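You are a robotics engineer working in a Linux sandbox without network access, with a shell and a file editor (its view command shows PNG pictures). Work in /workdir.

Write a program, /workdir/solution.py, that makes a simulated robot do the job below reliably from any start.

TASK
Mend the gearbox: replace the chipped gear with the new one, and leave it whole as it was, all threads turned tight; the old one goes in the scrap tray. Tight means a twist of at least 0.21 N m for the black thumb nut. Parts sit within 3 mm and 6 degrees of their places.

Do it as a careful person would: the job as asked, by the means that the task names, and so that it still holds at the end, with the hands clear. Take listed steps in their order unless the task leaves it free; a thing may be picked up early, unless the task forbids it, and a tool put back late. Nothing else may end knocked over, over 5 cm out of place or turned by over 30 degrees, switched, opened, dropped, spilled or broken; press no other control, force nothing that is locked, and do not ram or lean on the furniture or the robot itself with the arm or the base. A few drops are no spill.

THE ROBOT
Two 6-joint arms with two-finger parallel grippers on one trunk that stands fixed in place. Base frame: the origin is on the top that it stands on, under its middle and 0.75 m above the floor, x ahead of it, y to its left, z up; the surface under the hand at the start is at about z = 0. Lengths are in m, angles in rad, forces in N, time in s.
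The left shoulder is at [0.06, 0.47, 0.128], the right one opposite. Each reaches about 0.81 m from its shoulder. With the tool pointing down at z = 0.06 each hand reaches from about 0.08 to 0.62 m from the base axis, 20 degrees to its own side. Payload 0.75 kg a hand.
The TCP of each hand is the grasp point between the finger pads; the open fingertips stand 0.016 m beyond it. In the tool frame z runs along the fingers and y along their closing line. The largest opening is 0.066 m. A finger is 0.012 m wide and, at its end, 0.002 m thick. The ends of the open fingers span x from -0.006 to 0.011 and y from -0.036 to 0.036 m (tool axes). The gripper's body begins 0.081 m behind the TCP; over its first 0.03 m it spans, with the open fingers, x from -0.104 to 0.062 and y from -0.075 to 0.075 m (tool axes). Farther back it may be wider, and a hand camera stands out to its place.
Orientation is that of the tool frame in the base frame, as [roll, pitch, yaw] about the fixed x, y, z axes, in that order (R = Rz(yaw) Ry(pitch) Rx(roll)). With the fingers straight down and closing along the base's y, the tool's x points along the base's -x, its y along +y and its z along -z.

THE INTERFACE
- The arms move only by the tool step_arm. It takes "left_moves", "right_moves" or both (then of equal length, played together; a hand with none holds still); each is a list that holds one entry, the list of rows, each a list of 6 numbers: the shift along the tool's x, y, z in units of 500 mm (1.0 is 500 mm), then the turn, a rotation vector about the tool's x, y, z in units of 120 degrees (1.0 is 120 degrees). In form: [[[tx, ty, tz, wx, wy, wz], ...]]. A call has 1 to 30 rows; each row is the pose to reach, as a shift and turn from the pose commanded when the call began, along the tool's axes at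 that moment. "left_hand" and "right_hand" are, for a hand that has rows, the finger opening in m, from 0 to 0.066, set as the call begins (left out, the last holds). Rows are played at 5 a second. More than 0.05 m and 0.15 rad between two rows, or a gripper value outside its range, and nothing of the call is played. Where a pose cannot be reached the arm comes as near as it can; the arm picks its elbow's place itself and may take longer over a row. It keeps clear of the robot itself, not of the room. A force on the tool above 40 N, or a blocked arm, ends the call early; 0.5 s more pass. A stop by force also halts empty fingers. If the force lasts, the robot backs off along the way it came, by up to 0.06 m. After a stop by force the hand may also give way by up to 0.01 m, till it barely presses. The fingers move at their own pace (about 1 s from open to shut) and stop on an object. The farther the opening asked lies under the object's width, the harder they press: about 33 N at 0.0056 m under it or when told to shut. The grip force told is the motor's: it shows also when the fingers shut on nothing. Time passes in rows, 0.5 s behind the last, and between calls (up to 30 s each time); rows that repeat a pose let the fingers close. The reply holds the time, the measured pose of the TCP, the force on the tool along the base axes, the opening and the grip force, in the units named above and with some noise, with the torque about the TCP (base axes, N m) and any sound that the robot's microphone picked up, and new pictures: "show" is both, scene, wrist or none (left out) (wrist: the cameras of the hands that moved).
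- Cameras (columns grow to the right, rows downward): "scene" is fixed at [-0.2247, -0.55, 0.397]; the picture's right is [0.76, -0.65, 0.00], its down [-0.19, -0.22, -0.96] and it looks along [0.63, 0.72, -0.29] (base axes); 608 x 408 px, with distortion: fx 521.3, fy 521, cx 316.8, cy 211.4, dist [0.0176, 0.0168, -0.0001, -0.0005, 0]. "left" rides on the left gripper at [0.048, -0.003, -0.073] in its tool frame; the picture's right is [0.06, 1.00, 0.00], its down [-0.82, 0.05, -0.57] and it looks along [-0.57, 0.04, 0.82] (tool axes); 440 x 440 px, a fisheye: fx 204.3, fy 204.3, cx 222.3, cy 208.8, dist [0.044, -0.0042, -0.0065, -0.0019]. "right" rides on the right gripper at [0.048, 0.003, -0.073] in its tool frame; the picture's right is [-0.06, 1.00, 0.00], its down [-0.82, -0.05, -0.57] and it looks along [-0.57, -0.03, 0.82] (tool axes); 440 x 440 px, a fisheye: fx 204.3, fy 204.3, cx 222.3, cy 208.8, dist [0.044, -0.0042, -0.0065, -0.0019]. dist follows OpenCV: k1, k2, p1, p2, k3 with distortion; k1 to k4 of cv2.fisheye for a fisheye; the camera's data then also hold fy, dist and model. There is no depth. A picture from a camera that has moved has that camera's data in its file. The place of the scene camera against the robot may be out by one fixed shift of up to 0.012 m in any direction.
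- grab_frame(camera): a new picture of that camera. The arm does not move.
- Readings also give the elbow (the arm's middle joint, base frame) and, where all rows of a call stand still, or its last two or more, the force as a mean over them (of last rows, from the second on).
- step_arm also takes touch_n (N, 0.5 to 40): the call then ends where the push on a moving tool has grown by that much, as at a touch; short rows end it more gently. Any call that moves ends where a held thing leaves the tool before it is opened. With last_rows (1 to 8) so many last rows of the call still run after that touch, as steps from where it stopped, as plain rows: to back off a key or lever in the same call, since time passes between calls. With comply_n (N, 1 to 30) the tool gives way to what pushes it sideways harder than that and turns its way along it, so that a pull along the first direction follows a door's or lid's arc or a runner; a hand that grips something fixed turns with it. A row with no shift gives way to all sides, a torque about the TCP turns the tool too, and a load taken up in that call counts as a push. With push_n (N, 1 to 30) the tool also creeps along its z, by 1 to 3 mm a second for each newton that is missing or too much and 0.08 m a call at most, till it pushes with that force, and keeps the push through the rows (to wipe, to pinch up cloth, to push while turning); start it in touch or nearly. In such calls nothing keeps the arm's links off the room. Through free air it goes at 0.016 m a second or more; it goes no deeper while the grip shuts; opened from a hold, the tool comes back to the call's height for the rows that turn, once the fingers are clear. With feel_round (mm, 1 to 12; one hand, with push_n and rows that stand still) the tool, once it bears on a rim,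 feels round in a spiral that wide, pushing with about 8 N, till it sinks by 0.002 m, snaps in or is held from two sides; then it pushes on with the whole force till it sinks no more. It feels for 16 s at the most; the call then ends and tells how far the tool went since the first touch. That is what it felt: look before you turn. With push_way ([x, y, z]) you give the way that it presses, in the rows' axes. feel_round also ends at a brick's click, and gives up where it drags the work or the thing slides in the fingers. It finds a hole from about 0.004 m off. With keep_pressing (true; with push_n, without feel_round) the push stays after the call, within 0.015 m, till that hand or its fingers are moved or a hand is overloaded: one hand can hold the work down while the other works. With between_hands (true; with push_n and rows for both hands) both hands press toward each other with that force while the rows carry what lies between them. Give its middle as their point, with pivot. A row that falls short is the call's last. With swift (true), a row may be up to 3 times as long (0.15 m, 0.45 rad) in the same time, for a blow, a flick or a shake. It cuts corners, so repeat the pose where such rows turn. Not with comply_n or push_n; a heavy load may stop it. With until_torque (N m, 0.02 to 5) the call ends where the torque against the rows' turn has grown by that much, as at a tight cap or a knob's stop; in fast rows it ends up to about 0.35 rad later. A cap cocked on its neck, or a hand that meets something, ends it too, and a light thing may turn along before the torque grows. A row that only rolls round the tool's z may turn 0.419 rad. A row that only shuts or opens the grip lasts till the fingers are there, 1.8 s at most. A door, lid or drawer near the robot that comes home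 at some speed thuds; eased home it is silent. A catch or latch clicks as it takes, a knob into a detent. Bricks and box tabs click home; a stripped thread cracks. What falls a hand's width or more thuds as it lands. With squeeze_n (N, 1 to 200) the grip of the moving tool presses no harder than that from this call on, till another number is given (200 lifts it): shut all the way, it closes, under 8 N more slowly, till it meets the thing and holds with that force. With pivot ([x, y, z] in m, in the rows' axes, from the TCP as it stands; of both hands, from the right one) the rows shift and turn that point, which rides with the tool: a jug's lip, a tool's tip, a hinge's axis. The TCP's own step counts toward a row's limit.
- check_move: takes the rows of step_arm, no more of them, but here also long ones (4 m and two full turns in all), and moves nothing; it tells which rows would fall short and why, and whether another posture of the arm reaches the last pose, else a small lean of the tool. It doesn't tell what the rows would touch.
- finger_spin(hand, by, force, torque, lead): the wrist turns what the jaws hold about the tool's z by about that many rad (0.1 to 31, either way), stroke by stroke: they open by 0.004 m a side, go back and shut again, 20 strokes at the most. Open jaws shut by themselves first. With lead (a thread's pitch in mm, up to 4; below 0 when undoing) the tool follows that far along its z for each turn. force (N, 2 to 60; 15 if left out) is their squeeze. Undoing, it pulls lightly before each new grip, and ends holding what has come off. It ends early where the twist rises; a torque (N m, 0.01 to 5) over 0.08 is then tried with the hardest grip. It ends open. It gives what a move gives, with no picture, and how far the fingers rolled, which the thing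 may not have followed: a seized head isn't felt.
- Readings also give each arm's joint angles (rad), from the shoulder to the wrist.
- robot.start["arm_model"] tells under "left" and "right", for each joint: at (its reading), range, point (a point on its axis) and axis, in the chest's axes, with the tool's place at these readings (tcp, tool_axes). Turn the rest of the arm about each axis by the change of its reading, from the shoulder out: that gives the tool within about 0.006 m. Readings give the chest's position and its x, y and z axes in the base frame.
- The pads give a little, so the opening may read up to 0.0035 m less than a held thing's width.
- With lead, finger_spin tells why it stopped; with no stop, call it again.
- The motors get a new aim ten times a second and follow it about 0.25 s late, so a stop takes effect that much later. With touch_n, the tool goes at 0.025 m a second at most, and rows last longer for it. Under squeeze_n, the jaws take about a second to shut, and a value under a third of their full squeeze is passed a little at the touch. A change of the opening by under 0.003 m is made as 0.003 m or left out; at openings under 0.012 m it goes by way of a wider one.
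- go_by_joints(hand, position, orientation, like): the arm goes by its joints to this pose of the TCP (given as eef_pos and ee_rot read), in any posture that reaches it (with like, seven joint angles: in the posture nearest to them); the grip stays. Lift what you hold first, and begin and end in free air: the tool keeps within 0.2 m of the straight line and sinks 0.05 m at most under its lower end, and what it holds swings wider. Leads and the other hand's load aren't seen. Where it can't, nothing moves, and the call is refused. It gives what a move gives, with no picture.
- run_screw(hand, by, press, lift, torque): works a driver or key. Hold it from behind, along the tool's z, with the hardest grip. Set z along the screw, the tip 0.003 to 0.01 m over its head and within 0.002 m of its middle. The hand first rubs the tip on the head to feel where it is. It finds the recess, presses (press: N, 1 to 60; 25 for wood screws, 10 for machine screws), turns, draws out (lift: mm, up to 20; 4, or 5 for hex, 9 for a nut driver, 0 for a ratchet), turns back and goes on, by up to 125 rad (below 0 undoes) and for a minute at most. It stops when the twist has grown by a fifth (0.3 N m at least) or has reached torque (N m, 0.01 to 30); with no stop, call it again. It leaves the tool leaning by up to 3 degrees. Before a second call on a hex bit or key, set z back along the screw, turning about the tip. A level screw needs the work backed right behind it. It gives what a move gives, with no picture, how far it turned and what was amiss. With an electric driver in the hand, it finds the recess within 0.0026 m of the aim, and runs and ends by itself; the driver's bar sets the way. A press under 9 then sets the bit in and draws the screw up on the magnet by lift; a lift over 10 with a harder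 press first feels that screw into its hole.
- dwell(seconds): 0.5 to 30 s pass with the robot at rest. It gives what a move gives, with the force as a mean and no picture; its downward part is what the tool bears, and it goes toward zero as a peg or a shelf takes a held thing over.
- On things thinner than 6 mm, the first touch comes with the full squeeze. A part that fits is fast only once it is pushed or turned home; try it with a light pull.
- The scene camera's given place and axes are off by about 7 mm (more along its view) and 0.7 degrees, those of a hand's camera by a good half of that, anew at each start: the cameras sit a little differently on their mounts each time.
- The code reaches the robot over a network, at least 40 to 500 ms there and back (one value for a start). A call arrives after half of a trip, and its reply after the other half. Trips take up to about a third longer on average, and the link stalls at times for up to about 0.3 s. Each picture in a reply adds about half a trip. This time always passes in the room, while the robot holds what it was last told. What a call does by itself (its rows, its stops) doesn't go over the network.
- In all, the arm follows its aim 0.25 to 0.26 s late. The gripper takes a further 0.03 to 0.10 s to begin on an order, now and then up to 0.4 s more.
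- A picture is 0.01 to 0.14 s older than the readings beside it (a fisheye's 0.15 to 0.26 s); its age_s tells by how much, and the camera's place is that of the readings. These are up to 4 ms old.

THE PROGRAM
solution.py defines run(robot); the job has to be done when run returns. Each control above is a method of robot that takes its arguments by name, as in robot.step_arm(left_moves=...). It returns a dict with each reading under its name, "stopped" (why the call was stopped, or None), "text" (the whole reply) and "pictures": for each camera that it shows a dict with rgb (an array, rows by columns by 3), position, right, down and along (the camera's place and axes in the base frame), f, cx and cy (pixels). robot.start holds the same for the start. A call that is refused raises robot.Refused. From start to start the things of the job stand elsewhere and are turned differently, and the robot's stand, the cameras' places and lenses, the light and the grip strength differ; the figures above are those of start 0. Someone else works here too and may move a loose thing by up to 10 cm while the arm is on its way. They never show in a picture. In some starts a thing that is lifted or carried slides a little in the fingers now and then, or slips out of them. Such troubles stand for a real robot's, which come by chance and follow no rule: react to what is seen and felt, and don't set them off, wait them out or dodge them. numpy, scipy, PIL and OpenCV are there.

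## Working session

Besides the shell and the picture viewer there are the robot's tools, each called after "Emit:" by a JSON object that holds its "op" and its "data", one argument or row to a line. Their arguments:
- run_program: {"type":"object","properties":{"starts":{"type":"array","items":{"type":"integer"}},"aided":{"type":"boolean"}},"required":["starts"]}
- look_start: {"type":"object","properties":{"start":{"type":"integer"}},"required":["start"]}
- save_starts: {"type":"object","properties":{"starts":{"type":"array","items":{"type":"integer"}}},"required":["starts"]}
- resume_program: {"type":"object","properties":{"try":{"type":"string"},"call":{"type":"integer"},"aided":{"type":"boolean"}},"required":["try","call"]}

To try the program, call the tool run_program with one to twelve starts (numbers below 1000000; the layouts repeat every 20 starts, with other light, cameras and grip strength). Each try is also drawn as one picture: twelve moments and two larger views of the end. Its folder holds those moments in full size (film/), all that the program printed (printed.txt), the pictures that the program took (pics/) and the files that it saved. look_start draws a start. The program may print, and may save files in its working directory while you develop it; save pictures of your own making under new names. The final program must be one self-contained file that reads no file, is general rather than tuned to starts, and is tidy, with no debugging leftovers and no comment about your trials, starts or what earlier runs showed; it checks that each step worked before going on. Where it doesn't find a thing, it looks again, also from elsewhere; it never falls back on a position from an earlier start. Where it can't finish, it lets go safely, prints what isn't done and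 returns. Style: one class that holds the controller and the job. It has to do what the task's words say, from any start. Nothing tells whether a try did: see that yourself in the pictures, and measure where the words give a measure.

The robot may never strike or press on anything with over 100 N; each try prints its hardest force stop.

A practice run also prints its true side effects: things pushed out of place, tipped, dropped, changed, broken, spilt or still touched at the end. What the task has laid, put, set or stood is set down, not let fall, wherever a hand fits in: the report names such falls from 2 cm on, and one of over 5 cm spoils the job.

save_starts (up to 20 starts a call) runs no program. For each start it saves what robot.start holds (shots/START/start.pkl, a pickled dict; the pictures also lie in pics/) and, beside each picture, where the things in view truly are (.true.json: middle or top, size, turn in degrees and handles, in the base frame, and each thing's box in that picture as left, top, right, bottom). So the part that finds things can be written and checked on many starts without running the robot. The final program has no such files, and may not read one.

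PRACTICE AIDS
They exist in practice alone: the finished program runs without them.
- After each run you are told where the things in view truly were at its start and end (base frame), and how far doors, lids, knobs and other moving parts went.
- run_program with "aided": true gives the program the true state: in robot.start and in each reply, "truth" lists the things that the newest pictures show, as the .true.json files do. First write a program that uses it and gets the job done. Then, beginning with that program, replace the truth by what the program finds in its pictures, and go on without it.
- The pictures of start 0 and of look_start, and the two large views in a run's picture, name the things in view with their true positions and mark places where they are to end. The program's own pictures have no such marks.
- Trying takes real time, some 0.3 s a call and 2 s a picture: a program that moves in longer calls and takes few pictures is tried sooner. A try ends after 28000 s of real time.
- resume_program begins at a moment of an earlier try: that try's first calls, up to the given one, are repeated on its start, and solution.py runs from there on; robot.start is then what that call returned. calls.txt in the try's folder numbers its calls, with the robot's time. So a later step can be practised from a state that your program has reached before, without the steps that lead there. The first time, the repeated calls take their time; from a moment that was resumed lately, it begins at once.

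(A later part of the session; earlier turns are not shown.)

```bash
cd /workdir && sed -n 195,260p src/20*.py; cat src/50*.py src/55*.py
```

```text
# ---------------------------------------------------------------- the hand

TIP = 0.016
# The hand from above, as discs (ahead, left, radius): the fingers' rail, and what lies higher.
RAIL = np.array([[0, 0.05, 0.03], [0, -0.05, 0.03]])
STALK = np.array([[-0.045, 0, 0.02], [0.05, 0, 0.028], [0.085, 0, 0.028]])


def finger_solids(gap):
    """Hulls of the fingers in the tool's frame, a little oversize."""
    solids = []
    for side in (-1, 1):
        def section(x0, x1, inner, outer, z):
            y0, y1 = side * (gap / 2 + inner), side * (gap / 2 + outer)
            return np.array([[x0, y0, z], [x1, y0, z], [x1, y1, z], [x0, y1, z]])
        waist = section(-0.02, 0.0195, 0.003, 0.024, -0.03)
        solids += [(section(-0.002, 0.0095, -0.001, 0.003, TIP + 0.001), waist, UNSEEN),
                   (section(-0.02, 0.021, 0.003, 0.043, -0.028),
                    section(-0.03, 0.026, 0.005, 0.043, -0.07), UNSEEN)]
    return solids + [prism(oblong(0.07, 0.08) - [0.04, 0], -0.12, -0.062, UNSEEN)]


def finger_sites(view, mount, gap):
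    """The back, end and inner edge of both fingers, dark against what lies behind."""
    edges = (([17.7, 22.0, -30], [8.52, 2.24, 15.97], [1, 1, 1], np.linspace(0.03, 0.9, 22)),
             ([8.52, 0.08, 15.97], [-1.03, -0.04, 15.75], [0, -1, 0], np.linspace(0.2, 0.85, 6)),
             ([-1.03, -0.04, 15.75], [-25.3, 6.74, -50], [0, -1, 0], np.linspace(0.04, 1, 30)))
    rows = []
    for side in (np.array([1, -1, 1]), np.ones(3)):
        for begin, end, outward, shares in edges:
            begin, end = ((np.array(p) / 1000 + [0, gap / 2, 0]) * side for p in (begin, end))
            rows += [(begin + (end - begin) * s, unit(end - begin), outward * side) for s in shares]
    points, tangents, outward = (np.array(column) for column in zip(*rows))
    pixels, normals = pixel_normals(view, mount, points, tangents, outward)
    return points, pixels, normals, np.tile([0.0, 1.0], (len(rows), 1)), np.zeros(len(rows))


def open_pixels(view, solids):
    """Mask of the picture without what the solids, given in the camera's frame, cover."""
    grid = np.dstack(np.meshgrid(*map(np.arange, view.rgb.shape[1::-1])))
    mask = in_picture(view, grid).astype(np.uint8)
    for low, high, _ in solids:
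        quads = np.stack([low, np.roll(low, 1, 0), np.roll(high, 1, 0), high], 1)
        for face in [low, high, *quads]:
            if face[:, 2].min() > 0:
                rim = np.linspace(face, np.roll(face, -1, 0), 8, axis=1).reshape(-1, 3)
                cv2.fillPoly(mask, [np.rint(project(view, rim)).astype(np.int32)], 0)
    return mask


# ---------------------------------------------------------------- the table from above

CELL = 0.004
CELLS = np.dstack(np.meshgrid(np.arange(-0.48, 0.6, CELL), np.arange(-0.72, 0.72, CELL)))


def from_above(view, height, hidden_by=()):
    """Per cell: blueness and greenness against the wood, and how steeply it is seen, if at all."""
    points = np.dstack([CELLS, np.full(CELLS.shape[:2], height)])
    pixels = project(view, apply(inv(view.camera), points))
    mask = open_pixels(view, view.fingers + view.load + moved(hidden_by, inv(view.camera)))
    steepness = unit(view.camera[:3, 3] - points)[..., 2]
    steepness *= (sample(mask, pixels) > 0) & (steepness > 0.5)
    cues = sample(view.cues, pixels)[..., ::2]
    shown = cues[steepness > 0]
OPEN = 0.066
TRAVEL_Z = 0.17
REACH = ([0.02, 0.13, 0.17, 0.25], [0.595, 0.565, 0.55, 0.5])  # by height, from the shoulder
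SWING = 1.9  # how far the wrist is rolled either way
GRIP_POINT = np.array([0.003, 0, TIP + 0.004])  # where a held part's frame lies in the tool's
TWIST_AIM, TWIST_LEAST = 0.4, 0.32  # N m as read, which includes the wrist's friction
RETRIES = 5
SHIFT_UNIT, TURN_UNIT = 0.5, np.radians(120)


class GearboxRepair:
    """The controller of both arms, and the job."""

    def __init__(self, robot):
        self.robot = robot
        self.reply = robot.start
        self.arms = {name: self.make_arm(name) for name in ("left", "right")}
        self.stack = make_parts()
        self.new_gear = make_gear("new gear", 25, -1, 1)
        self.new_gear.fitted, self.new_gear.pose = False, None
        self.fixed_gear = make_gear("fixed gear", 19, 1, 1)
        self.parts = self.stack + [self.new_gear, self.fixed_gear]
        self.bare, self.seen = np.zeros((2, *CELLS.shape[:2]))
        self.active = self.arms["left"]
        self.snags = []
        self.base = self.tall = self.tray = self.relay = None
        self.read_joints()

    def make_arm(self, name):
        model = self.robot.start["arm_model"][name]
        chest = np.round(self.robot.start["chest position"], 3)
        tool_axes = Rotation.from_matrix(np.transpose(model["tool_axes"])).as_matrix()
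        limits = np.array(model["range"])[JOINTS].T + [[0.03], [-0.03]]
        limits[0, 2] = 0.33
        arm = Record(name=name, side=1 if name == "left" else -1, limits=limits,
                     zero=np.array(model["at"])[JOINTS], axes=unit(np.array(model["axis"])[JOINTS]),
                     points=np.array(model["point"])[JOINTS] + chest,
                     tool=frame(model["tcp"] + chest, tool_axes), stand=np.eye(4),
                     errors=np.zeros(len(ERROR_SIZE)), sightings=[], wind=np.zeros(6),
                     held=None, grip=None)
        arm.mount = inv(arm.tool) @ make_view(self.robot.start["pictures"][name]).read
        return arm

    # ------------------------------------------------------------ readings and moves

    def call(self, control, **arguments):
        self.reply = getattr(self.robot, control)(**arguments)
        self.read_joints()
        return self.reply

    def read_joints(self):
        """The joint and the pose readings are both rounded, so their mean is used."""
        for name, arm in self.arms.items():
            q = np.array(self.reply[name + "_joint angles"])[JOINTS]
            axes = Rotation.from_euler("xyz", self.reply[name + "_ee_rot"]).as_matrix()
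            arm.q = (q + joints_for(arm, frame(self.reply[name + "_eef_pos"], axes), q)) / 2

    def gap(self, arm):
        return self.reply[arm.name + "_finger_gap"]

    def grips(self, arm, part):
        return -0.002 < 2 * part.radius - self.gap(arm) < (0.012 if part.teeth else 0.005)

    @staticmethod
    def tool(arm):
        return chain(arm, arm.q, arm.errors)[0]

    def step(self, arm, rows, opening=None, **options):
        """Plays rows in m and rad along the tool's axes; tells whether they ran to their end."""
        rows = np.asarray(rows) / np.repeat([SHIFT_UNIT, TURN_UNIT], 3)
        options[arm.name + "_moves"] = [rows.tolist()]
        if opening is not None:
            options[arm.name + "_hand"] = float(min(opening, OPEN))
        start = arm.q
        stopped = self.call("step_arm", **options)["stopped"]
        wind = np.where(np.abs(arm.q - start) > 0.003, np.sign(arm.q - start) * DEAD_BAND, arm.wind)
        arm.wind = np.zeros(6) if stopped else wind
        if arm.held and ("left the tool" in str(stopped) or not self.grips(arm, arm.held)):
            part, arm.held = arm.held, None
            part.pose = self.tool(arm) @ arm.grip
            raise RuntimeError(f"the {part.name} slipped out of the fingers")
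        return not stopped

    def play(self, arm, path, **options):
        """Plays a path of joint angles, leading each joint by its dead band."""
        for begin in range(0, len(path), 30):
            start, rows = arm.q, []
            origin, wind, aim = inv(chain(arm, start + arm.wind)[0]), arm.wind, start
            for q in path[begin:begin + 30]:
                moves = np.abs(q - aim) > 0.0004 + 0.1 * DEAD_BAND
                wind = np.where(moves, np.sign(q - aim) * DEAD_BAND, wind)
                aim = np.where(moves, q, aim)
                rows.append(difference(origin @ chain(arm, aim + wind)[0], np.eye(4)))
            if not self.step(arm, rows, **options):
                return False
            followed = (arm.q - start) * np.sign(wind) > 0.003
            arm.wind = np.where(followed, wind, np.clip(aim + wind - arm.q, -DEAD_BAND, DEAD_BAND))
        return True

    def line(self, arm, goal, pace=0.02, start=None):
        """Joint path along a straight line, slowing down at its end."""
        q = arm.q if start is None else start
        pose = chain(arm, q, arm.errors)[0]
        shift = goal[:3, 3] - pose[:3, 3]
        swing = self.wrist_turn(arm, goal) - self.wrist_turn(arm, pose)
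        lean = rotvec(rot([0, 0, -swing]) @ goal[:3, :3] @ pose[:3, :3].T)
        count = int(max(norm(shift) / pace, (abs(swing) + norm(lean)) / 0.1)) + 1
        shares = np.arange(1.0, count + 1)
        if norm(shift) / count > 0.006 or abs(swing) > 0.1:
            shares = np.r_[0.3, shares[:-1], count - 0.4, count - 0.1, count]
        path = []
        for share in shares / count:
            axes = rot([0, 0, swing * share]) @ rot(lean * share) @ pose[:3, :3]
            q = joints_for(arm, frame(pose[:3, 3] + shift * share, axes), q, arm.errors)
            path.append(q)
        return path

    @staticmethod
    def shoulder(arm):
        return apply(arm.stand, arm.points[1] + arm.errors[12:15])

    def bearing(self, arm, position):
        """The heading from the arm's shoulder to a position."""
        x, y = (position - self.shoulder(arm)) @ arm.stand[:3, :2]
        return np.arctan2(y, x) + rotvec(arm.stand[:3, :3])[2]

    def wrist_turn(self, arm, pose):
        """The pose's heading, counted so that it never passes the wrist's stop."""
        bearing = self.bearing(arm, pose[:3, 3])
        return bearing + wrap(heading(pose) - bearing)

    def reach(self, arm, pose):
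        """How far a tool pose lies beyond the arm's reach; negative if within."""
        return norm((pose[:3, 3] - self.shoulder(arm))[:2]) - np.interp(pose[2, 3], *REACH)

    def move(self, arm, goal, pace=0.02, **options):
        return self.play(arm, self.line(arm, goal, pace), **options)

    def travel(self, arm, goal, slack=0.0, **options):
        """Goes to the goal, if it is far then over the top, with the other arm out of the way."""
        if arm is not self.active:
            self.rest(self.active)
            self.active = arm
        for pace in (0.025, 0.012, 0.006):
            pose, path, stops = self.tool(arm), [], [goal]
            if norm((goal - pose)[:2, 3]) > 0.03 or abs(wrap(heading(goal) - heading(pose))) > 0.3:
                stops[:0] = [above(end, TRAVEL_Z - end[2, 3]) for end in (pose, goal)
                             if end[2, 3] < TRAVEL_Z - 0.012]
            for stop in stops:
                inward = unit((self.shoulder(arm) - stop[:3, 3]) * [1, 1, 0])
                stop = frame(inward * max(0, self.reach(arm, stop) + slack)) @ stop
                path += self.line(arm, stop, pace, path[-1] if path else None)
            if self.play(arm, path, **options) and norm((self.tool(arm) - stop)[:3, 3]) < 0.02:
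                return
        raise RuntimeError(f"the {arm.name} arm is held up on its way")

    def rest(self, arm):
        self.travel(arm, arm.stand @ downward([0.26, arm.side * 0.45, 0.25], -arm.side * 0.5))

    def trim(self, arm, goal, point, within, turn_within=0.03, tries=5):
        """Brings a point of the tool onto its goal sideways with the easy-going wrist alone."""
        for _ in range(tries):
            pose, jacobian, _ = chain(arm, arm.q, arm.errors)
            miss = np.r_[(apply(goal, point) - apply(pose, point))[:2], difference(goal, pose)[5]]
            if norm(miss[:2]) < within and abs(miss[2]) < turn_within:
                return
            jacobian[:3] += np.cross(jacobian[3:].T, pose[:3, :3] @ point).T
            step = np.linalg.solve(jacobian[[0, 1, 5], 3:], miss)
            self.play(arm, [arm.q + np.r_[0, 0, 0, np.clip(0.8 * step, -0.03, 0.03)]])

    def rise(self, arm, z):
        """Draws the tool straight up to a height, at a pace that a snag can stop."""
        pose = self.tool(arm)
        for _ in range(6):
            if self.tool(arm)[2, 3] > z - 0.008:
                return
            self.move(arm, above(pose, z - pose[2, 3]), 0.005)
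        raise RuntimeError(f"the {arm.name} hand does not come free")

    def press(self, arm, force, turns, **options):
        """Presses straight down for as many rows as there are turns about the vertical."""
        down = -self.tool(arm)[2, :3]
        self.step(arm, [[0, 0, 0, *(down * turn)] for turn in turns], push_n=force,
                  push_way=down.tolist(), **options)

    def set_fingers(self, arm, opening, **options):
        self.step(arm, np.zeros((1, 6)), opening, **options)

    # ------------------------------------------------------------ looking and calibration

    def snap(self, arm):
        """A picture from the hand at rest."""
        self.call("dwell", seconds=0.5)
        view = make_view(self.robot.grab_frame(camera=arm.name)["pictures"][arm.name])
        view.fingers = moved(finger_solids(self.gap(arm)), inv(arm.mount))
        load = moved(arm.held.solids, inv(arm.mount) @ arm.grip) if arm.held else []
        view.load = [(low, high, UNSEEN) for low, high, _ in load]
        view.open = open_pixels(view, view.fingers)
        view.fields = edge_fields(view)
        view.camera = self.tool(arm) @ arm.mount
        return view

    def gearbox(self):
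        return sum((moved(part.solids, part.seat) for part in self.parts if part.fitted), fixed_solids())

    def track_gearbox(self, view, camera, reaches):
        solids = self.gearbox()
        return track(view, camera, lambda c: edge_sites(view, c, solids, moved(view.load, c)), reaches)

    def look(self, arm, reaches=(5, 3, 2.5)):
        """A picture, which also updates the arm's calibration and the chart of the table."""
        view = self.snap(arm)
        fit = self.track_gearbox(view, view.camera, reaches)
        if fit.share > 0.75 and fit.count > 150:
            self.add_sighting(arm, fit)
            view.camera = self.tool(arm) @ arm.mount
        blueness, greenness, steepness = from_above(view, 0.004, self.gearbox())
        weight = steepness ** 4
        self.bare += (looks_wooden(blueness, greenness) - self.bare) * weight / (self.seen + weight + 1e-9)
        self.seen = np.minimum(self.seen + weight, 0.8)
        return view

    def look_from(self, arm, goal, *reaches):
        self.travel(arm, goal, 0.015, opening=None if arm.held else OPEN)
        return self.look(arm, *reaches)

    @staticmethod
    def add_sighting(arm, fit):
        lever = np.eye(6)
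        lever[:3, 3:] = np.cross(np.eye(3), fit.camera[:3, 3]).T
        spread = 0.5 * lever @ inv(fit.information) @ lever.T
        spread += np.diag(np.square([0.0002] * 3 + [0.0008] * 3))
        arm.sightings.append((arm.q, fit.camera, inv(spread)))
        del arm.sightings[12:-30]
        arm.errors = fit_errors(arm)

    def find_mount(self, arm):
        """Finds where the camera sits on the hand from the fingers against the table."""
        fits = []
        for x, y in ((0.28, 0.35), (0.2, 0.45), (0.24, 0.25), (0.32, 0.45)):
            self.travel(arm, downward([x, arm.side * y, 0.2], -arm.side * 1.2), opening=OPEN)
            view, gap = self.snap(arm), self.gap(arm)
            fits += [track(view, frame(shift) @ arm.mount, lambda mount: finger_sites(view, mount, gap),
                           (20, 10, 5, 2.5, 2.5), hold=[0.02] * 3 + [0.008] * 3)
                     for shift in product((-0.007, 0, 0.007), repeat=3)]
            best = max(fits, key=lambda fit: fit.share)
            if best.share > 0.95:
                break
        if best.share < 0.8:
            raise RuntimeError(f"the {arm.name} camera does not show its fingers")
        arm.mount = best.camera

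    def find_gearbox(self, arm):
        for x, y, yaw in ((0.28, 0.12, -1.57), (0.27, 0.02, -1), (0.3, 0.3, 0), (0.2, 0, -1.57)):
            self.travel(arm, downward([x, arm.side * y, 0.22], arm.side * yaw), 0.015)
            view = self.snap(arm)
            base = find_base(view)
            fit = max((self.track_gearbox(view, inv(base @ level([0, 0, 0], flip)) @ view.camera,
                                          (14, 10, 8, 5, 3, 2.5)) for flip in (0, np.pi)),
                      key=lambda option: option.share)
            if fit.share > 0.8 and fit.count > 200:
                seen = fit.camera @ inv(view.camera)
                stand = level([0, 0, 0], yaw_of(seen))
                arm.stand = frame((fit.camera - stand @ view.camera)[:3, 3] * [1, 1, 0]) @ stand
                self.add_sighting(arm, fit)
                return
        raise RuntimeError("the gearbox is not to be seen")

    def calibrate(self, arm):
        """Learns the arm's errors by viewing the gearbox from many sides."""
        self.find_mount(arm)
        self.find_gearbox(arm)
        for x, y, yaw in ((0, 0.1, -2.3), (-0.05, 0.03, -1.3), (0.01, 0, -1.57), (-0.02, 0, -0.6),
                          (0, 0.1, 0), (0, 0, 0.8), (0, 0, 1.5), (-0.02, -0.05, 0)):
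            reaches = (20, 14) * (len(arm.sightings) < 3) + (8, 5, 3, 2.5)
            self.look_from(arm, downward([x, y * arm.side, 0.165], yaw * arm.side), reaches)
        if len(arm.sightings) < 5:
            raise RuntimeError(f"the {arm.name} arm could not be calibrated")

    def survey(self, arm, yaw=np.pi / 2):
        """Pictures of the arm's side of the table."""
        views = []
        for x, y in ((0.17, 0.12), (0.36, 0.12), (0.37, 0.27), (0.22, 0.27), (0.37, 0.43)):
            goal = arm.stand @ downward([x, arm.side * y, 0.18], -arm.side * yaw)
            goal[0, 3] = min(goal[0, 3], 0.07)
            views.append(self.look_from(arm, goal))
        return views
```

```bash
cd /workdir && cat src/60*.py src/65*.py src/80*.py
```

```text
    # ------------------------------------------------------------ room on the table

    def chart_tall_things(self):
        """Charts the gearbox, mast, shoulders and the leaning leaflet, at three levels."""
        left, right = (self.shoulder(self.arms[name]) * [1, 1, 0] for name in ("left", "right"))
        self.base = level((left + right) / 2, np.arctan2(*((left - right)[:2] * [-1, 1])))
        self.base = self.base @ frame([-self.active.points[0, 0], 0, 0])
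        taken = ~opened(self.bare > 0.5, 0.024)
        big = opened(taken & (np.abs(CELLS) > np.add(BASE, 0.01)).any(2), 0.15)
        upright = (np.abs(CELLS) < [0.025, 0.108]).all(2) | disc(self.base[:, 3], 0.04)
        upright |= disc(left, 0.08) | disc(right, 0.08)
        self.tall = [distances(upright | (distances(~big) > lean)) for lean in (0, 0.02, 0.05)]

    def low_things(self, part, floor):
        """Each cell's distance from the nearest thing above a floor, but for the given part."""
        blocked = cv2.medianBlur((self.bare < 0.5).astype(np.uint8), 5) > 0
        blocked &= (np.abs(CELLS) > BASE).any(2) & (floor < 0.02)
        if part.pose[2, 3] < 0.04:
            blocked &= ~cells_under(part, 0.014)
        for other in self.parts:
            if other is not part and other.pose is not None:
                blocked |= cells_under(other, 0.002)
        for solid in fixed_solids():
            if solid[1][0, 2] > floor + 0.003:
                blocked |= cells_within(solid)
        for arm in self.arms.values():
            blocked |= disc(self.shoulder(arm), 0.125)
        for snag in self.snags:
            blocked |= disc(snag, 0.008)
        return distances(blocked) - distances(~blocked)

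    def best_headings(self, arm, part, spots, yaws):
        """For each spot, the heading that leaves the hand most room there, and that room."""
        finger = min(OPEN / 2, part.radius + 0.008) + 0.002
        low = np.vstack([footprint(part)[:, [1, 0, 2]], [0, finger, 0.008], [0, -finger, 0.008]])
        charts = list(zip([self.low_things(part, floor_at(spots[0]))] + self.tall[1:], (low, RAIL, STALK)))
        bearings = np.array([self.bearing(arm, np.r_[spot, 0]) for spot in spots])
        rooms, costs = [], []
        for yaw in yaws:
            gaps = np.hstack([at_cells(chart, spots[:, None] + discs[:, :2] @ rot([0, 0, -yaw])[:2, :2])
                              - discs[:, 2] for chart, discs in charts])
            gaps[np.abs(wrap(yaw - bearings)) > SWING - 0.15] = -1
            rooms.append(gaps.min(1))
            costs.append(np.exp(-gaps / 0.007).sum(1) + 0.01 * abs(wrap(yaw + arm.side * np.pi / 2)))
        best = np.argmin(costs, axis=0)
        return np.array(yaws)[best], np.array(rooms)[best, np.arange(len(spots))]

    def free_spot(self, part, *arms):
        """A roomy spot near the gearbox for all the given arms, and the first one's heading."""
        spots = CELLS[::2, ::2][self.bare[::2, ::2] > 0.5]
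        x, y, _ = apply(inv(self.base), np.c_[spots, np.zeros(len(spots))]).T
        spans = np.array([norm(spots - self.shoulder(arm)[:2], axis=1) for arm in arms])
        usable = (x > 0.03) & (np.abs(y) < 0.54) & (spots[:, 0] < 0.2)
        usable &= (spans.min(0) > 0.2) & (spans.max(0) < 0.55)
        spots, span = spots[usable], spans.max(0)[usable]
        yaws, rooms = zip(*(self.best_headings(arm, part, spots, np.arange(-6, 6) * np.pi / 6) for arm in arms))
        room = np.min(rooms, axis=0)
        if len(arms) == 1 and self.stack[-1].fitted:
            for kept_free in (self.relay, self.new_gear.pose[:2, 3]):
                room = np.minimum(room, norm(spots - kept_free, axis=1) - 0.045
                                  - footprint(part)[-1, 1:].sum())
        best = np.argmax(np.minimum(room, 0.026) - 0.02 * norm(spots, axis=1)
                         - 0.1 * np.maximum(span - 0.48, 0) - 0.5 * np.maximum(spots[:, 0] - 0.07, 0))
        if room[best] < -0.002:
            raise RuntimeError(f"there is no room to put the {part.name} down")
        return np.r_[spots[best], 0], yaws[0][best]

    def arm_for(self, *poses):
        """The arm that reaches all of these part poses best, or None if neither does."""
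        strains = {}
        for name, arm in self.arms.items():
            tools = [frame([*pose[:2, 3], 0.15 if pose[2, 3] > 0.03 else 0.06]) for pose in poses]
            strain = max(self.reach(arm, tool) for tool in tools)
            if strain < 0 or len(poses) == 1:
                strains[name] = strain - 0.012 * (arm is self.active and strain < 0)
        return self.arms[min(strains, key=strains.get)] if strains else None

    # ------------------------------------------------------------ finding things

    def spot(self, part, views):
        """Looks closely at what resembles the part in the pictures; tells whether it was there."""
        allowed = (self.tall[0] > 0) | (np.abs(CELLS) < BASE).all(2)
        allowed &= ~disc([0, SHAFT_Y], 0.022) & ~disc([0, -SHAFT_Y], 0.03)
        for other in self.parts:
            if other is not part and other.pose is not None and other.pose[2, 3] < PLATE_Z:
                allowed &= ~cells_under(other, 0)
        last, options = part.pose, [option for view in views for option in scan(view, part, allowed)]
        for option in sorted(options, key=lambda each: -each.score)[:3]:
            if option.score > 0.5 and at_cells(allowed, option.pose[:2, 3]):
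                part.pose = option.pose
                if self.home_in(self.arm_for(part.pose), part) is not None:
                    return True
                allowed &= ~disc(option.pose[:, 3], 0.01)
        part.pose = last
        return False

    def views_around(self, position):
        """Pictures of a place from one side after another, then of the whole table."""
        arm = self.arm_for(frame([*position[:2], 0]))
        for swing in (0, 1.4, -1.4):
            goal = downward([*position[:2], TRAVEL_Z], self.bearing(arm, position) + swing)
            while at_cells(self.tall[0], goal[:2, 3]) < 0.08 and abs(goal[0, 3]) > 0.07:
                goal[0, 3] *= 0.95
            yield [self.look_from(arm, goal)]
        for yaw in (np.pi / 2, 0.3):
            for other in sorted(self.arms.values(), key=lambda each: each is not self.active):
                yield self.survey(other, yaw)

    def on_its_pin(self, part, view):
        """Whether the part sits on its shaft or stud, at its seat or caught higher up."""
        heights = np.arange(0, part.pin_top - part.seat[2, 3], 0.0025)
        best = max((match_on_pin(view, part, above(part.seat, z)) for z in heights),
                   key=lambda option: option.score - 50 * norm((option.pose - part.seat)[:2, 3]))
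        if best.score > part.least_score:
            part.pose = best.pose
        return best.score > part.least_score

    def search(self, part):
        """Finds a part that is not where it was thought to be."""
        last = np.zeros(3) if part.pose is None else part.pose[:3, 3]
        near_pin = over_pin(part, 0.015)
        for views in self.views_around(last):
            if near_pin and self.on_its_pin(part, views[0]) or self.spot(part, views):
                return
        raise RuntimeError(f"the {part.name} is nowhere to be seen")

    def spot_tray(self, views):
        """Takes the tray's pose from the pictures; tells whether one of them shows it whole."""
        best = min((patch for view in views for patch in red_patches(view)),
                   key=lambda patch: patch.miss, default=Record(miss=1))
        if best.miss < 0.06:
            self.tray = best.pose
        return best.miss < 0.018

    def search_tray(self):
        last = np.array([0, -0.25, 0]) if self.tray is None else self.tray[:3, 3]
        if not any(self.spot_tray(views) for views in self.views_around(last)):
            raise RuntimeError("the scrap tray is nowhere to be seen")

    def measure_grip(self, arm):
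        """Sees how the held part really lies in the fingers; returns the picture."""
        view, tool, part = self.look(arm), self.tool(arm), arm.held
        found = likelier(part, *(match(view, part, tool @ arm.grip, spread, tool[:3, :3])
                                 for spread in (HELD, HELD_ASKEW)))
        if found.score < part.least_score:
            raise RuntimeError(f"the {part.name} does not show in the fingers")
        part.pose, arm.grip = found.pose, inv(tool) @ found.pose
        return view

    # ------------------------------------------------------------ the job

    def get_ready(self):
        views = []
        for name in ("right", "left"):
            self.calibrate(self.arms[name])
            views += self.survey(self.arms[name])
        self.chart_tall_things()
        if not self.spot_tray(views):
            self.search_tray()
        if not self.spot(self.new_gear, views):
            self.search(self.new_gear)
        self.relay = self.free_spot(self.stack[-1], *self.arms.values())[0][:2]

    def fetch(self, part, destination):
        """Picks a part up with an arm that reaches its destination, handing it over if need be."""
        arm = self.arm_for(part.pose, destination)
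        if arm is None:
            giver, arm = self.arm_for(part.pose), self.arm_for(destination)
            if giver is not arm:
                self.pick(giver, part)
                self.put_down(giver, *self.free_spot(part, giver, arm))
        self.pick(arm, part)
        return arm

    def take_off(self, part):
        if part.pose[2, 3] > 0.008:
            arm = self.arm_for(part.pose)
            self.pick(arm, part)
            self.put_down(arm, *self.free_spot(part, arm))

    def in_tray(self, part):
        return (np.abs(apply(inv(self.tray), part.pose[:3, 3])) < [0.03, 0.045, 0.004]).all()

    def scrap(self, part):
        if not self.in_tray(part):
            arm = self.fetch(part, self.tray)
            self.search_tray()
            bearing = self.bearing(arm, self.tray[:3, 3])
            yaw = bearing + wrap(yaw_of(self.tray) - bearing, np.pi)
            if not self.spot_tray([self.put_down(arm, self.tray[:3, 3], yaw)]):
                self.search_tray()
        if not self.in_tray(part):
            raise RuntimeError(f"the {part.name} missed the tray")

    def put_on(self, part):
        if part.sort == "nut" or norm((part.pose - part.seat)[:3, 3]) > 0.0015:
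            arm = self.fetch(part, part.seat)
            self.slip_on(arm)
            if part.sort == "nut":
                self.screw_down(arm, part)
            found = match_on_pin(self.let_go(arm, part), part, part.seat)
            if found.score < part.least_score:
                raise RuntimeError(f"the {part.name} does not show in its seat")
            part.pose = found.pose
        part.fitted = True

    def recover(self, part):
        """After a mishap, gets the part to lie in a known place and the hand empty."""
        arm = self.active
        if arm.held:
            self.rise(arm, 0.16)
            self.put_down(arm, *self.free_spot(part, arm))
        else:
            self.set_fingers(arm, max(self.gap(arm), 2 * part.radius + 0.014), squeeze_n=200)
            self.rise(arm, 0.16)
            self.search(part)

    def steps(self):
        *others, chipped = self.stack
        return ([(self.take_off, part) for part in others] + [(self.scrap, chipped)]
                + [(self.put_on, part) for part in [self.new_gear] + others[::-1]])

    def carry_out(self, step, part):
        for tries_left in range(RETRIES, -1, -1):
            try:
                if tries_left < RETRIES:
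                    self.recover(part)
                return step(part)
            except RuntimeError as mishap:
                if not tries_left:
                    raise
                print(f"Trying again: {mishap}.")

    def give_up(self):
        """Sets down what is held, on a free spot or else where it is, and takes the hand away."""
        arm = self.active
        with suppress(RuntimeError, self.robot.Refused):
            if arm.held:
                self.recover(arm.held)
        with suppress(RuntimeError, self.robot.Refused):
            if arm.held:
                self.sink(arm, 0, 4)
        with suppress(RuntimeError, self.robot.Refused):
            arm.held = None
            self.set_fingers(arm, self.gap(arm) + 0.014, squeeze_n=200)
            self.rise(arm, 0.16)
            self.rest(arm)

    def mend(self):
        steps = self.steps()
        try:
            self.get_ready()
            while steps:
                self.carry_out(*steps[0])
                del steps[0]
            self.rest(self.active)
            print("The gearbox is mended.")
        except (RuntimeError, self.robot.Refused) as mishap:
            print(f"Stopped: {mishap}. Not done:",
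                  ", ".join(f"{step.__name__.replace('_', ' ')} the {part.name}" for step, part in steps))
            self.give_up()


def run(robot):
    GearboxRepair(robot).mend()
```

```bash
cd /workdir && cat src/70*.py; cat dev.py; cat drops.py dd.py ed.py
```

```text
    # ------------------------------------------------------------ handling parts

    def foot(self, arm):
        """Height of the held part's underside."""
        return (self.tool(arm) @ arm.grip)[2, 3]

    def grasp_pose(self, arm, part):
        position, own = part.pose[:3, 3], yaw_of(part.pose)
        if over_pin(part):
            yaws = [-arm.side * np.pi / 2]
        elif part.sort == "plate":
            yaws = [own - arm.side * np.pi / 2]  # so it goes back the same way round
            if self.best_headings(arm, part, position[None, :2], yaws)[1] < -0.002:
                yaws.append(yaws[0] + np.pi)
        else:
            yaws = np.arange(-36, 36) * np.pi / 36
        yaw = self.best_headings(arm, part, position[None, :2], yaws)[0][0]
        if part.teeth:
            period = (2 - part.teeth % 2) * np.pi / part.teeth  # a finger spans two teeth
            yaw += wrap(own + np.pi / part.teeth + np.pi / 2 - yaw, period)
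        return part.pose @ downward([0, 0, 0], yaw - own) @ frame(-GRIP_POINT)

    def home_in(self, arm, part):
        """Hovers over a part until it is seen right under the fingers; gives the grasp, or None."""
        for _ in range(4):
            hover = self.grasp_pose(arm, part)
            self.travel(arm, hover @ frame([0, 0, -0.04]), opening=OPEN)
            if over_pin(part):
                found = match_on_pin(self.look(arm), part, part.pose)
            else:
                found = match_lying(self.look(arm), part, part.pose, floor_at(part.pose[:2, 3]))
            if found.score > part.least_score:
                part.pose = found.pose
            elif not part.fitted:
                break
            if over_pin(part):
                part.pose[2, 3] = max(part.pose[2, 3], part.seat[2, 3])
            goal = self.grasp_pose(arm, part)
            if norm((goal - hover)[:3, 3]) < 0.008 and abs(wrap(heading(goal) - heading(hover))) < 0.35:
                return goal
        return None

    def lower_onto(self, arm, part, offset=0.0):
        """Lowers the open fingers round a part."""
        goal, opening = self.home_in(arm, part), 2 * part.radius + 0.016
        if goal is None:
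            raise RuntimeError(f"the {part.name} is not where it was")
        goal = goal @ frame([offset, 0, 0])
        self.move(arm, goal @ frame([0, 0, -0.02]), 0.006, opening=opening)
        self.trim(arm, goal @ frame([0, 0, -0.02]), GRIP_POINT, 0.002)
        for _ in range(3):
            if self.move(arm, goal @ frame([0, 0, -0.007]), 0.004):
                self.move(arm, above(goal, 0.0005), 0.003)
            if (self.tool(arm) - goal)[2, 3] < 0.006:
                self.trim(arm, goal, GRIP_POINT, 0.0012)
            miss = (self.tool(arm) - goal)[:3] @ np.r_[GRIP_POINT, 1]
            if norm(miss[:2]) < 0.002 and abs(miss[2]) < 0.0027:
                return
        if norm(miss) > 0.004:
            self.snags += [apply(self.tool(arm), [0, side * self.gap(arm) / 2, TIP]) for side in (-1, 1)]
            raise RuntimeError(f"the fingers do not get down round the {part.name}")

    def lift(self, arm, part):
        """Lifts the part that the fingers have shut on."""
        if not self.grips(arm, part):
            raise RuntimeError(f"the fingers missed the {part.name}")
        if part.fitted and part.teeth:
            part.seat = level(part.seat[:3, 3], yaw_of(part.pose))
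        arm.held, arm.grip, part.fitted = part, inv(self.tool(arm)) @ part.pose, False
        arm.grip[1, 3] = 0
        self.rise(arm, 0.16 if part.pose[2, 3] > 0.03 else 0.06)
        self.measure_grip(arm)

    def pick(self, arm, part):
        if part.sort == "nut" and norm((part.pose - part.seat)[:3, 3]) < THREAD_LENGTH + 0.002:
            self.unscrew(arm, part)
        else:
            self.lower_onto(arm, part)
            self.set_fingers(arm, 0, squeeze_n=200)
        self.lift(arm, part)

    def sink(self, arm, z, force):
        """Lets the held part down under a light push; tells whether it got to the height z."""
        for _ in range(6):
            before = self.foot(arm)
            self.press(arm, force, np.zeros(int(np.clip((before - z) / 0.002 + 4, 5, 30))))
            if self.foot(arm) < z + 0.002 or self.foot(arm) > before - 0.0007:
                break
        return self.foot(arm) < z + 0.002

    def let_go(self, arm, part):
        """Eases off, opens the fingers and backs away; returns a picture of the part."""
        if arm.held:
            arm.held, part.pose = None, self.tool(arm) @ arm.grip
            self.step(arm, [[0, 0, -0.003, 0, 0, 0]])
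        self.step(arm, [[0, 0, -0.002, 0, 0, 0]] * 4, 2 * part.radius + 0.013)
        self.rise(arm, self.tool(arm)[2, 3] + 0.04)
        self.set_fingers(arm, OPEN)
        return self.look(arm)

    def put_down(self, arm, position, yaw):
        part, goal = arm.held, downward(position, yaw) @ frame(-arm.grip[:3, 3])
        self.travel(arm, above(goal, 0.045))
        self.measure_grip(arm)
        lowest = min(low[:, 2].min() for low, _, _ in moved(part.solids, goal @ arm.grip))
        self.move(arm, above(goal, position[2] - lowest + 0.01), 0.005)
        self.sink(arm, position[2] - 0.001, 4)
        if self.foot(arm) > position[2] + 0.008:
            self.bare[disc(position, 0.04)] = 0
            raise RuntimeError(f"something lies where the {part.name} was to go")
        view = self.let_go(arm, part)
        found = match_lying(view, part, part.pose, position[2])
        if found.score < part.least_score:
            raise RuntimeError(f"the {part.name} does not lie where it was put")
        part.pose = found.pose
        return view

    def seat_pose(self, arm):
        """The tool pose that puts the held part in its seat, turned as it was."""
        part = arm.held
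        yaw = -arm.side * np.pi / 2
        if part.sort == "nut":
            yaw = self.bearing(arm, part.seat[:3, 3]) + SWING - 0.1
        turn = yaw_of(inv(part.seat) @ downward([0, 0, 0], yaw) @ arm.grip)
        if part.teeth or part.sort == "plate":
            turn -= wrap(turn, 2 * np.pi / (part.teeth or 2))
        return part.seat @ level([0, 0, 0], turn) @ inv(arm.grip)

    def mesh(self, gear, view):
        """Turns a gear's seat so that its teeth fit between those of its mate, if that is on."""
        for mate in self.parts:
            if gear.teeth and mate.teeth and mate.fitted and mate.seat[2, 3] == gear.seat[2, 3]:
                found = match_on_pin(view, mate, mate.pose)
                if found.score > mate.least_score:
                    mate.pose = found.pose
                way = np.sign(mate.seat[1, 3]) * np.pi / 2
                phase = way - (np.pi + mate.teeth * (way + yaw_of(mate.pose))) / gear.teeth
                gear.seat = level(gear.seat[:3, 3], phase)

    def slip_on(self, arm):
        """Slips the held part over its shaft or stud and down to where it comes to rest."""
        part = arm.held
        seat, clear = part.seat[2, 3], part.pin_top - part.seat[2, 3]
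        rest = seat + THREAD_LENGTH * (part.sort == "nut")
        self.travel(arm, above(self.seat_pose(arm), clear + 0.016))
        for attempt in range(4):
            self.mesh(part, self.measure_grip(arm))
            goal = self.seat_pose(arm)
            if arm.grip[2, 2] > -np.cos(0.14) or norm(arm.grip[:3, 3] - GRIP_POINT) > 0.007:
                raise RuntimeError(f"the {part.name} has slid in the fingers")
            self.move(arm, above(goal, clear + 0.008), 0.003)
            self.trim(arm, goal, arm.grip[:3, 3], 0.0005, 0.004 if part.sort == "plate" else 0.015, 8)
            entered = self.sink(arm, max(rest, part.pin_top - 0.01), 3)
            if not entered and attempt:
                self.press(arm, 4, np.zeros(5), feel_round=3)
                entered = self.foot(arm) < part.pin_top - 0.003
            if entered and not self.sink(arm, rest, 6) and part.teeth:
                self.press(arm, 8, 3.5 / part.teeth * np.sin(np.linspace(0, 4 * np.pi, 29)))
                self.sink(arm, rest, 10)
            if self.foot(arm) < rest + 0.002:
                return
            self.rise(arm, goal[2, 3] + clear + 0.024)
        raise RuntimeError(f"the {part.name} does not go on")

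    # ------------------------------------------------------------ the thumb nuts

    @staticmethod
    def wrist(arm):
        """The wrist's roll, growing in the way that tightens."""
        return arm.q[5] * np.sign(arm.axes[5] @ arm.tool[:3, 2])

    def roll(self, arm, angle, opening=None, pace=0.38, **options):
        """Sets the fingers, then rolls the wrist alone; returns how far it went."""
        count, start = int(abs(angle) / pace) + 1, self.wrist(arm)
        rows = [[0, 0, 0, 0, 0, angle * k / count] for k in range(opening is None, count + 1)]
        self.step(arm, rows, opening, **options)
        return self.wrist(arm) - start

    def regrip(self, arm, nut, way):
        """Opens the fingers, winds the wrist back and centres it on the nut again."""
        self.roll(arm, -way * SWING - self.wrist(arm), 2 * nut.radius + 0.011)
        height = (nut.pose[2, 3] + NUT_Z) / 2 + TIP + 0.003
        goal = downward([*nut.seat[:2, 3], height], heading(self.tool(arm)))
        if norm(self.tool(arm)[:2, 2]) > 0.03:
            self.move(arm, goal)
        for _ in range(4):
            high = self.tool(arm)[2, 3] - goal[2, 3]
            if abs(high) > 0.0025:
                self.step(arm, [[0, 0, high, 0, 0, 0]])
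        self.trim(arm, goal, np.zeros(3), 0.0012)

    def stroke(self, arm, nut, way, **options):
        """Turns the nut as far as the wrist goes; way 1 tightens."""
        self.regrip(arm, nut, way)
        turned = self.roll(arm, 2 * way * SWING, 0, **options)
        if not self.reply["stopped"] and not self.grips(arm, nut):
            raise RuntimeError(f"the fingers missed the {nut.name}")
        nut.pose = above(nut.pose, -turned * THREAD_PITCH / (2 * np.pi))
        nut.pose[2, 3] = np.clip(nut.pose[2, 3], NUT_Z, NUT_Z + THREAD_LENGTH)

    def unscrew(self, arm, nut):
        """Turns the nut off its thread; ends with the fingers shut on it."""
        self.lower_onto(arm, nut, GRIP_POINT[0])
        self.step(arm, [[0, 0, -0.003, 0, 0, 0]])
        nut.pose, nut.fitted = nut.seat, False
        for count in range(1, 24):
            self.stroke(arm, nut, -1, squeeze_n=200)
            if count * SWING / np.pi > THREAD_LENGTH / THREAD_PITCH + 1:
                pose = self.tool(arm)
                self.move(arm, above(pose, 0.006), 0.002)
                if self.tool(arm)[2, 3] > pose[2, 3] + 0.0025:
                    nut.pose = self.tool(arm) @ inv(pose) @ nut.pose
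                    return
        raise RuntimeError(f"the {nut.name} does not come off")

    def tighten(self, arm, nut):
        """Turns the nut on in small steps with the hardest grip; tells whether it is tight."""
        self.regrip(arm, nut, 1)
        self.set_fingers(arm, 0, squeeze_n=200)
        twists = [0.0]
        while len(twists) < 20 and max(twists) < TWIST_AIM and max(twists[:-5], default=0) < 0.2:
            self.step(arm, [[0, 0, 0, 0, 0, 0.07]] * 3)
            twists.append(self.reply[arm.name + "_ft_torque"][2])
        return max(twists) > TWIST_LEAST

    def screw_down(self, arm, nut):
        """Starts the held nut on its thread, runs it down, and tightens it twice over."""
        self.press(arm, 3, np.linspace(0, SWING - self.wrist(arm), 28)[1:])
        arm.held, nut.pose = None, above(nut.seat, THREAD_LENGTH - THREAD_PITCH / 2)
        for _ in range(20):
            self.stroke(arm, nut, 1, squeeze_n=20, until_torque=0.12)
            if self.reply["stopped"] and self.tighten(arm, nut) and self.tighten(arm, nut):
                if nut.pose[2, 3] > NUT_Z + 0.002:
                    raise RuntimeError(f"the {nut.name} jams on its thread")
                return
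        raise RuntimeError(f"the {nut.name} does not get tight")

"""debug harness: logs calls, checkpoints state"""
import pickle,glob,os,time,traceback,job
from job import *
np.set_printoptions(precision=1,suppress=True,linewidth=200)
class Spy:
    def __init__(s,r): s.r=r; s.start=r.start; s.Refused=r.Refused; s.log=[]; s.f=open('log.txt','w',buffering=1)
    def __getattr__(s,n):
        def f(**k):
            o=getattr(s.r,n)(**k); s.log.append((n,k,{a:b for a,b in o.items() if a!='pictures'}))
            if 'truth' in o: s.truth=o['truth']
            if o.get('stopped') or n in('finger_spin','check_move') or 'sound' in o['text'] or 'feel_round' in k:
                print('   !!',len(s.log),n,o.get('stopped'),'|'.join(l for l in o['text'].split('\n') if not l.startswith(('left_','right_','chest','left joints','right joints','clock','stop'))),file=s.f)
            return o
        return f
class Dev(GearboxRepair):
    def __init__(s,robot,state=None):
        s.views_=[]; spy=Spy(robot); s.n0=0
        if state:
            s.robot=spy; s.reply=robot.start; s.__dict__.update(pickle.load(open(state,'rb'))); s.read_joints()
            for p,f in zip(s.parts,make_parts()+[make_gear('new gear',25,-1,1),make_gear('fixed gear',19,1,1)]): vars(p).update({k:v for k,v in vars(f).items() if k not in('pose','fitted')})
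        else:
            super().__init__(spy)
            if 'truth' in robot.start: s.g=np.array([t for t in robot.start['truth'] if t['name']=='end plate'][0]['centre'])*[1,1,0]; spy.truth=robot.start['truth']
    def say(s,*a): print(s.n0+len(s.robot.log),round(s.reply['clock']),*a,file=s.robot.f)
    def mark(s,name):
        d={k:v for k,v in s.__dict__.items() if k not in('robot','reply','views_')}; d['n0']=s.n0+len(s.robot.log)
        pickle.dump(d,open(f"state_{d['n0']}.pkl",'wb')); s.say('=== MARK',name)
    def snap(s,arm):
        v=super().snap(arm)
        s.views_.append(dict(rgb=v.rgb.astype(np.uint8),n=s.n0+len(s.robot.log),arm=arm.name,camera=v.camera,mount=arm.mount,gap=s.gap(arm),focal=v.focal,centre=v.centre,dist=v.dist,held=arm.held and arm.held.name,grip=arm.grip,parts=[(p.name,p.pose,p.fitted) for p in s.parts],truth=s.robot.__dict__.get('truth'),stand=arm.stand,q=arm.q,g=s.__dict__.get('g')))
        v.id=len(s.views_)-1; v.arm=arm.name
        return v
    def track_gearbox(s,view,c,r):
        fit=super().track_gearbox(view,c,r); tip=apply(inv(s.arms[view.arm].mount),[0,0,TIP])
        s.say('  sight',view.id,view.arm,round(fit.share,2),fit.count,(apply(fit.camera,tip)-apply(c,tip))*1e3)
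        return fit
    def look(s,arm,*a):
        v=super().look(arm,*a); s.views_[v.id]['camera']=v.camera; return v
    def where(s,arm,tag='',goal=None):
        t=s.tool(arm); r=s.reply; h=arm.name
        s.say(tag,'tip',apply(t,[0,0,TIP])*1e3,'lean',np.degrees(t[:2,2]),'yaw',round(np.degrees(heading(t)),1),'gap',round(s.gap(arm)*1e3,1),r[h+'_grasp_force'],'F',r[h+'_wrist_force'],r[h+'_ft_torque'])
    def true(s,name):
        for t in s.robot.truth:
            if t['name']==name and 'centre' in t: s.say('     TRUE',name,(np.array(t['centre'])-s.g)*1e3,t['yaw'],t['tilt'])
    def close(s):
        pickle.dump(s.views_,open('views.pkl','wb')); pickle.dump(s.robot.log,open('log.pkl','wb'))

    def tr(s,part,pose):
        nm='black thumb nut' if 'nut' in part.name else part.name.replace('left ','').replace('right ','')
        c=apply(pose,[0,0,.0125 if 'hub' in nm else part.height/2])
        T=[t for t in s.robot.__dict__.get('truth') or [] if t['name']==nm and 'centre' in t]
        if not T or 'g' not in s.__dict__: return ''
        t=min(T,key=lambda t:norm(np.array(t['centre'])-s.g-c))
        return f"err {(c-np.array(t['centre'])+s.g)*1e3} tilt {t['tilt']} yaw {t['yaw']}"
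    def carry_out(s,step,part):
        s.mark(f'{step.__name__} {part.name}'); return super().carry_out(step,part)
    def go(s,first=0,last=99):
        for k,(step,part) in enumerate(s.steps()):
            if first<=k<=last: s.k=k; s.carry_out(step,part)
def _wrap(name):
    def f(s,*a,**k):
        try: r=getattr(GearboxRepair,name)(s,*a,**k)
        except RuntimeError as e:
            if not hasattr(e,'told'): e.told=1; s.where(s.active,f'XXX {name}: {e}')
            raise
        if name in LOUD: s.where(s.active,name+(f'={r:.2f}' if isinstance(r,(float,bool,np.bool_)) else ''))
        return r
    f.__name__=name; setattr(Dev,name,f)
LOUD={'lower_onto','sink','stroke','tighten'}
for _n in LOUD|{'take_off','put_on','scrap','recover'}: _wrap(_n)
_match=job.match; CUR=[]
def _m(view,part,guess,*sp,**k):
    f=_match(view,part,guess,*sp,**k)
    if CUR and (norm((view.camera-guess)[:3,3])<.2 or f.score>.3):
        s=CUR[0]; a=s.arms[view.arm]; g=inv(s.tool(a))@f.pose
        s.say('  match',view.id,part.name[:12],'%.2f'%f.score,'at',f.pose[:3,3]*1e3,'d',(f.pose-guess)[:3,3]*1e3,'tilt',np.degrees(f.pose[:2,2]),'yaw %.1f'%np.degrees(yaw_of(f.pose)),*(('grip',g[:3,3]*1e3) if a.held is part else ()),s.tr(part,f.pose))
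    return f
job.match=_m
def session(robot,body,state=None):
    if isinstance(state,dict): n=int(os.getcwd().split('start')[-1].split('_')[0]); state='/workdir/runs/%s_start%d/state_%d.pkl'%(state[n][0],n,state[n][1])
    s=Dev(robot,state); CUR[:]=[s]; s.start_no=int(os.getcwd().split('start')[-1].split('_')[0])
    try: body(s)
    except Exception: s.say(traceback.format_exc()); print('EXC',traceback.format_exc()[-150:])
    finally: s.mark('end'); s.close()
from dev import *
def tname(p): return 'black thumb nut' if 'nut' in p.name else p.name.replace('left ','').replace('right ','')
def true_of(s,p):
    T=[t for t in s.robot.truth if t['name']==tname(p) and 'centre' in t]
    twin=[o for o in s.parts if o is not p and (tname(o)==tname(p) or (o is s.fixed_gear and p.teeth==19))]
    T=[t for t in T if all(norm(np.array(t['centre'])-s.g-apply(o.pose,[0,0,o.height/2]))>.009 for o in twin)]
    return dict(T[0],c=np.array(T[0]['centre'])-s.g) if T else None
def drop(s,arm,goal,rng,pitch):
    s.rise(arm,.16); p=arm.held; t=s.tool(arm); k=rng.uniform(0,1)**1.3
    a=t.copy(); a[:2,3]+=(goal[:2]-t[:2,3])*k; a[2,3]=.17; a=a@twist([0,0,0,0,pitch,0])
    s.travel(arm,a); way=unit(goal[:2]-t[:2,3])
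    p.pose=s.tool(arm)@arm.grip; arm.held=None
    s.play(arm,s.line(arm,frame([*(way*.05),0])@a,.02),opening=s.gap(arm)+.006)
def collect(s):
    rng=np.random.default_rng(s.start_no); s.get_ready(); R=[]; good=set(p.name for p in s.parts)
    st=s.stack
    for p in st+[st[4],st[0],st[1],st[3],s.new_gear]:
        if p.name not in good: continue
        try:
            arm=s.arm_for(p.pose); was=p.fitted; s.pick(arm,p); pitch=rng.uniform(-.5,.5)*(rng.random()<.5)
            drop(s,arm,s.free_spot(p,arm)[0] if was else p.seat[:3,3],rng,pitch)
        except RuntimeError as e:
            s.say('skip',e); s.active.held=None; s.set_fingers(s.active,OPEN); s.rise(s.active,.16); continue
        r=dict(name=p.name,last=p.pose.copy(),pitch=pitch,views=[],true=None,parts=[(o.name,o.pose,o.fitted) for o in s.parts])
        for k,vs in enumerate(s.views_around(p.pose[:3,3])):
            r['views']+=[v.id for v in vs]; r['true']=true_of(s,p) or r['true']
            if k==2: break
        good.discard(p.name); t=r['true']
        if t:
            c=t['c']; p.pose=frame(c-[0,0,.0125 if 'hub' in p.name else p.height/2])
            if p.sort=='plate': p.pose=level(p.pose[:3,3],np.radians(t['yaw']+90))
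            arm=s.arm_for(p.pose); y,room=s.best_headings(arm,p,c[None,:2],np.arange(-12,12)*np.pi/12)
            if c[2]>-.01 and s.reach(arm,p.pose)<0:
                r['close']=s.look_from(arm,downward([*c[:2],min(.17,c[2]+.06+.06*(room[0]<-.002 and norm(c[:2])<.16))],y[0])).id
            if t['tilt']<3 and c[2]<.015 and room[0]>.002: good.add(p.name)
        s.say('DROP',p.name,r['last'][:3,3]*1e3,round(pitch,2),t and (t['c']*1e3,t['tilt'])); R.append(r); pickle.dump(R,open('drops.pkl','wb'))
from off import *
def cases():
    C=[]
    for d in sorted(glob.glob('runs/019_*')):
        if os.path.exists(d+'/drops.pkl'):
            for r in pickle.load(open(d+'/drops.pkl','rb')): C.append((os.path.basename(d),r))
    return C
def crop(v,c,rad,size=128,text=''):
    l=apply(inv(v.camera),c); p=project(v,l); k=size/2/(rad/norm(l)*204)
    im=cv2.warpAffine(v.rgb,np.array([[k,0,size/2-k*p[0]],[0,k,size/2-k*p[1]]]),(size,size),flags=cv2.INTER_CUBIC); im=(255*np.clip(im/255,0,1)**.7).astype(np.uint8)[...,::-1].copy()
    cv2.putText(im,text,(2,12),0,.42,(255,0,255)); return im
if __name__=='__main__':
    ims=[]
    for k,(run,r) in enumerate(cases()):
        t=r['true']
        if t and 'close' in r and ('nut' in r['name'] or 3<t['tilt']<177):
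            ims+=[crop(load(run,i),t['c'],.03 if 'nut' in r['name'] else .045,110,f"{k} {t['tilt']}") for i in r['views']+[r['close']]]
    mont(ims,12)
import glob
def sub(p,*pairs):
    p=(glob.glob('/workdir/src/'+p+'*') or [p])[0]; s=open(p).read()
    for a,b in pairs:
        assert s.count(a)==1,(p,a,s.count(a)); s=s.replace(a,b)
    open(p,'w').write(s)
def redef(p,name,text):
    """replace a whole def"""
    import re
    p=(glob.glob('/workdir/src/'+p+'*') or [p])[0]; L=open(p).read().split('\n')
    i=[k for k,l in enumerate(L) if re.match(r'\s*def '+name+r'\(',l)]; assert len(i)==1,(name,i); i=i[0]
    ind=len(L[i])-len(L[i].lstrip()); j=i+1
    while j<len(L) and (not L[j].strip() or len(L[j])-len(L[j].lstrip())>ind): j+=1
    while not L[j-1].strip(): j-=1
    L[i:j]=text.strip('\n').split('\n') if text else []
    if not text: del L[i]
    open(p,'w').write('\n'.join(L))
```

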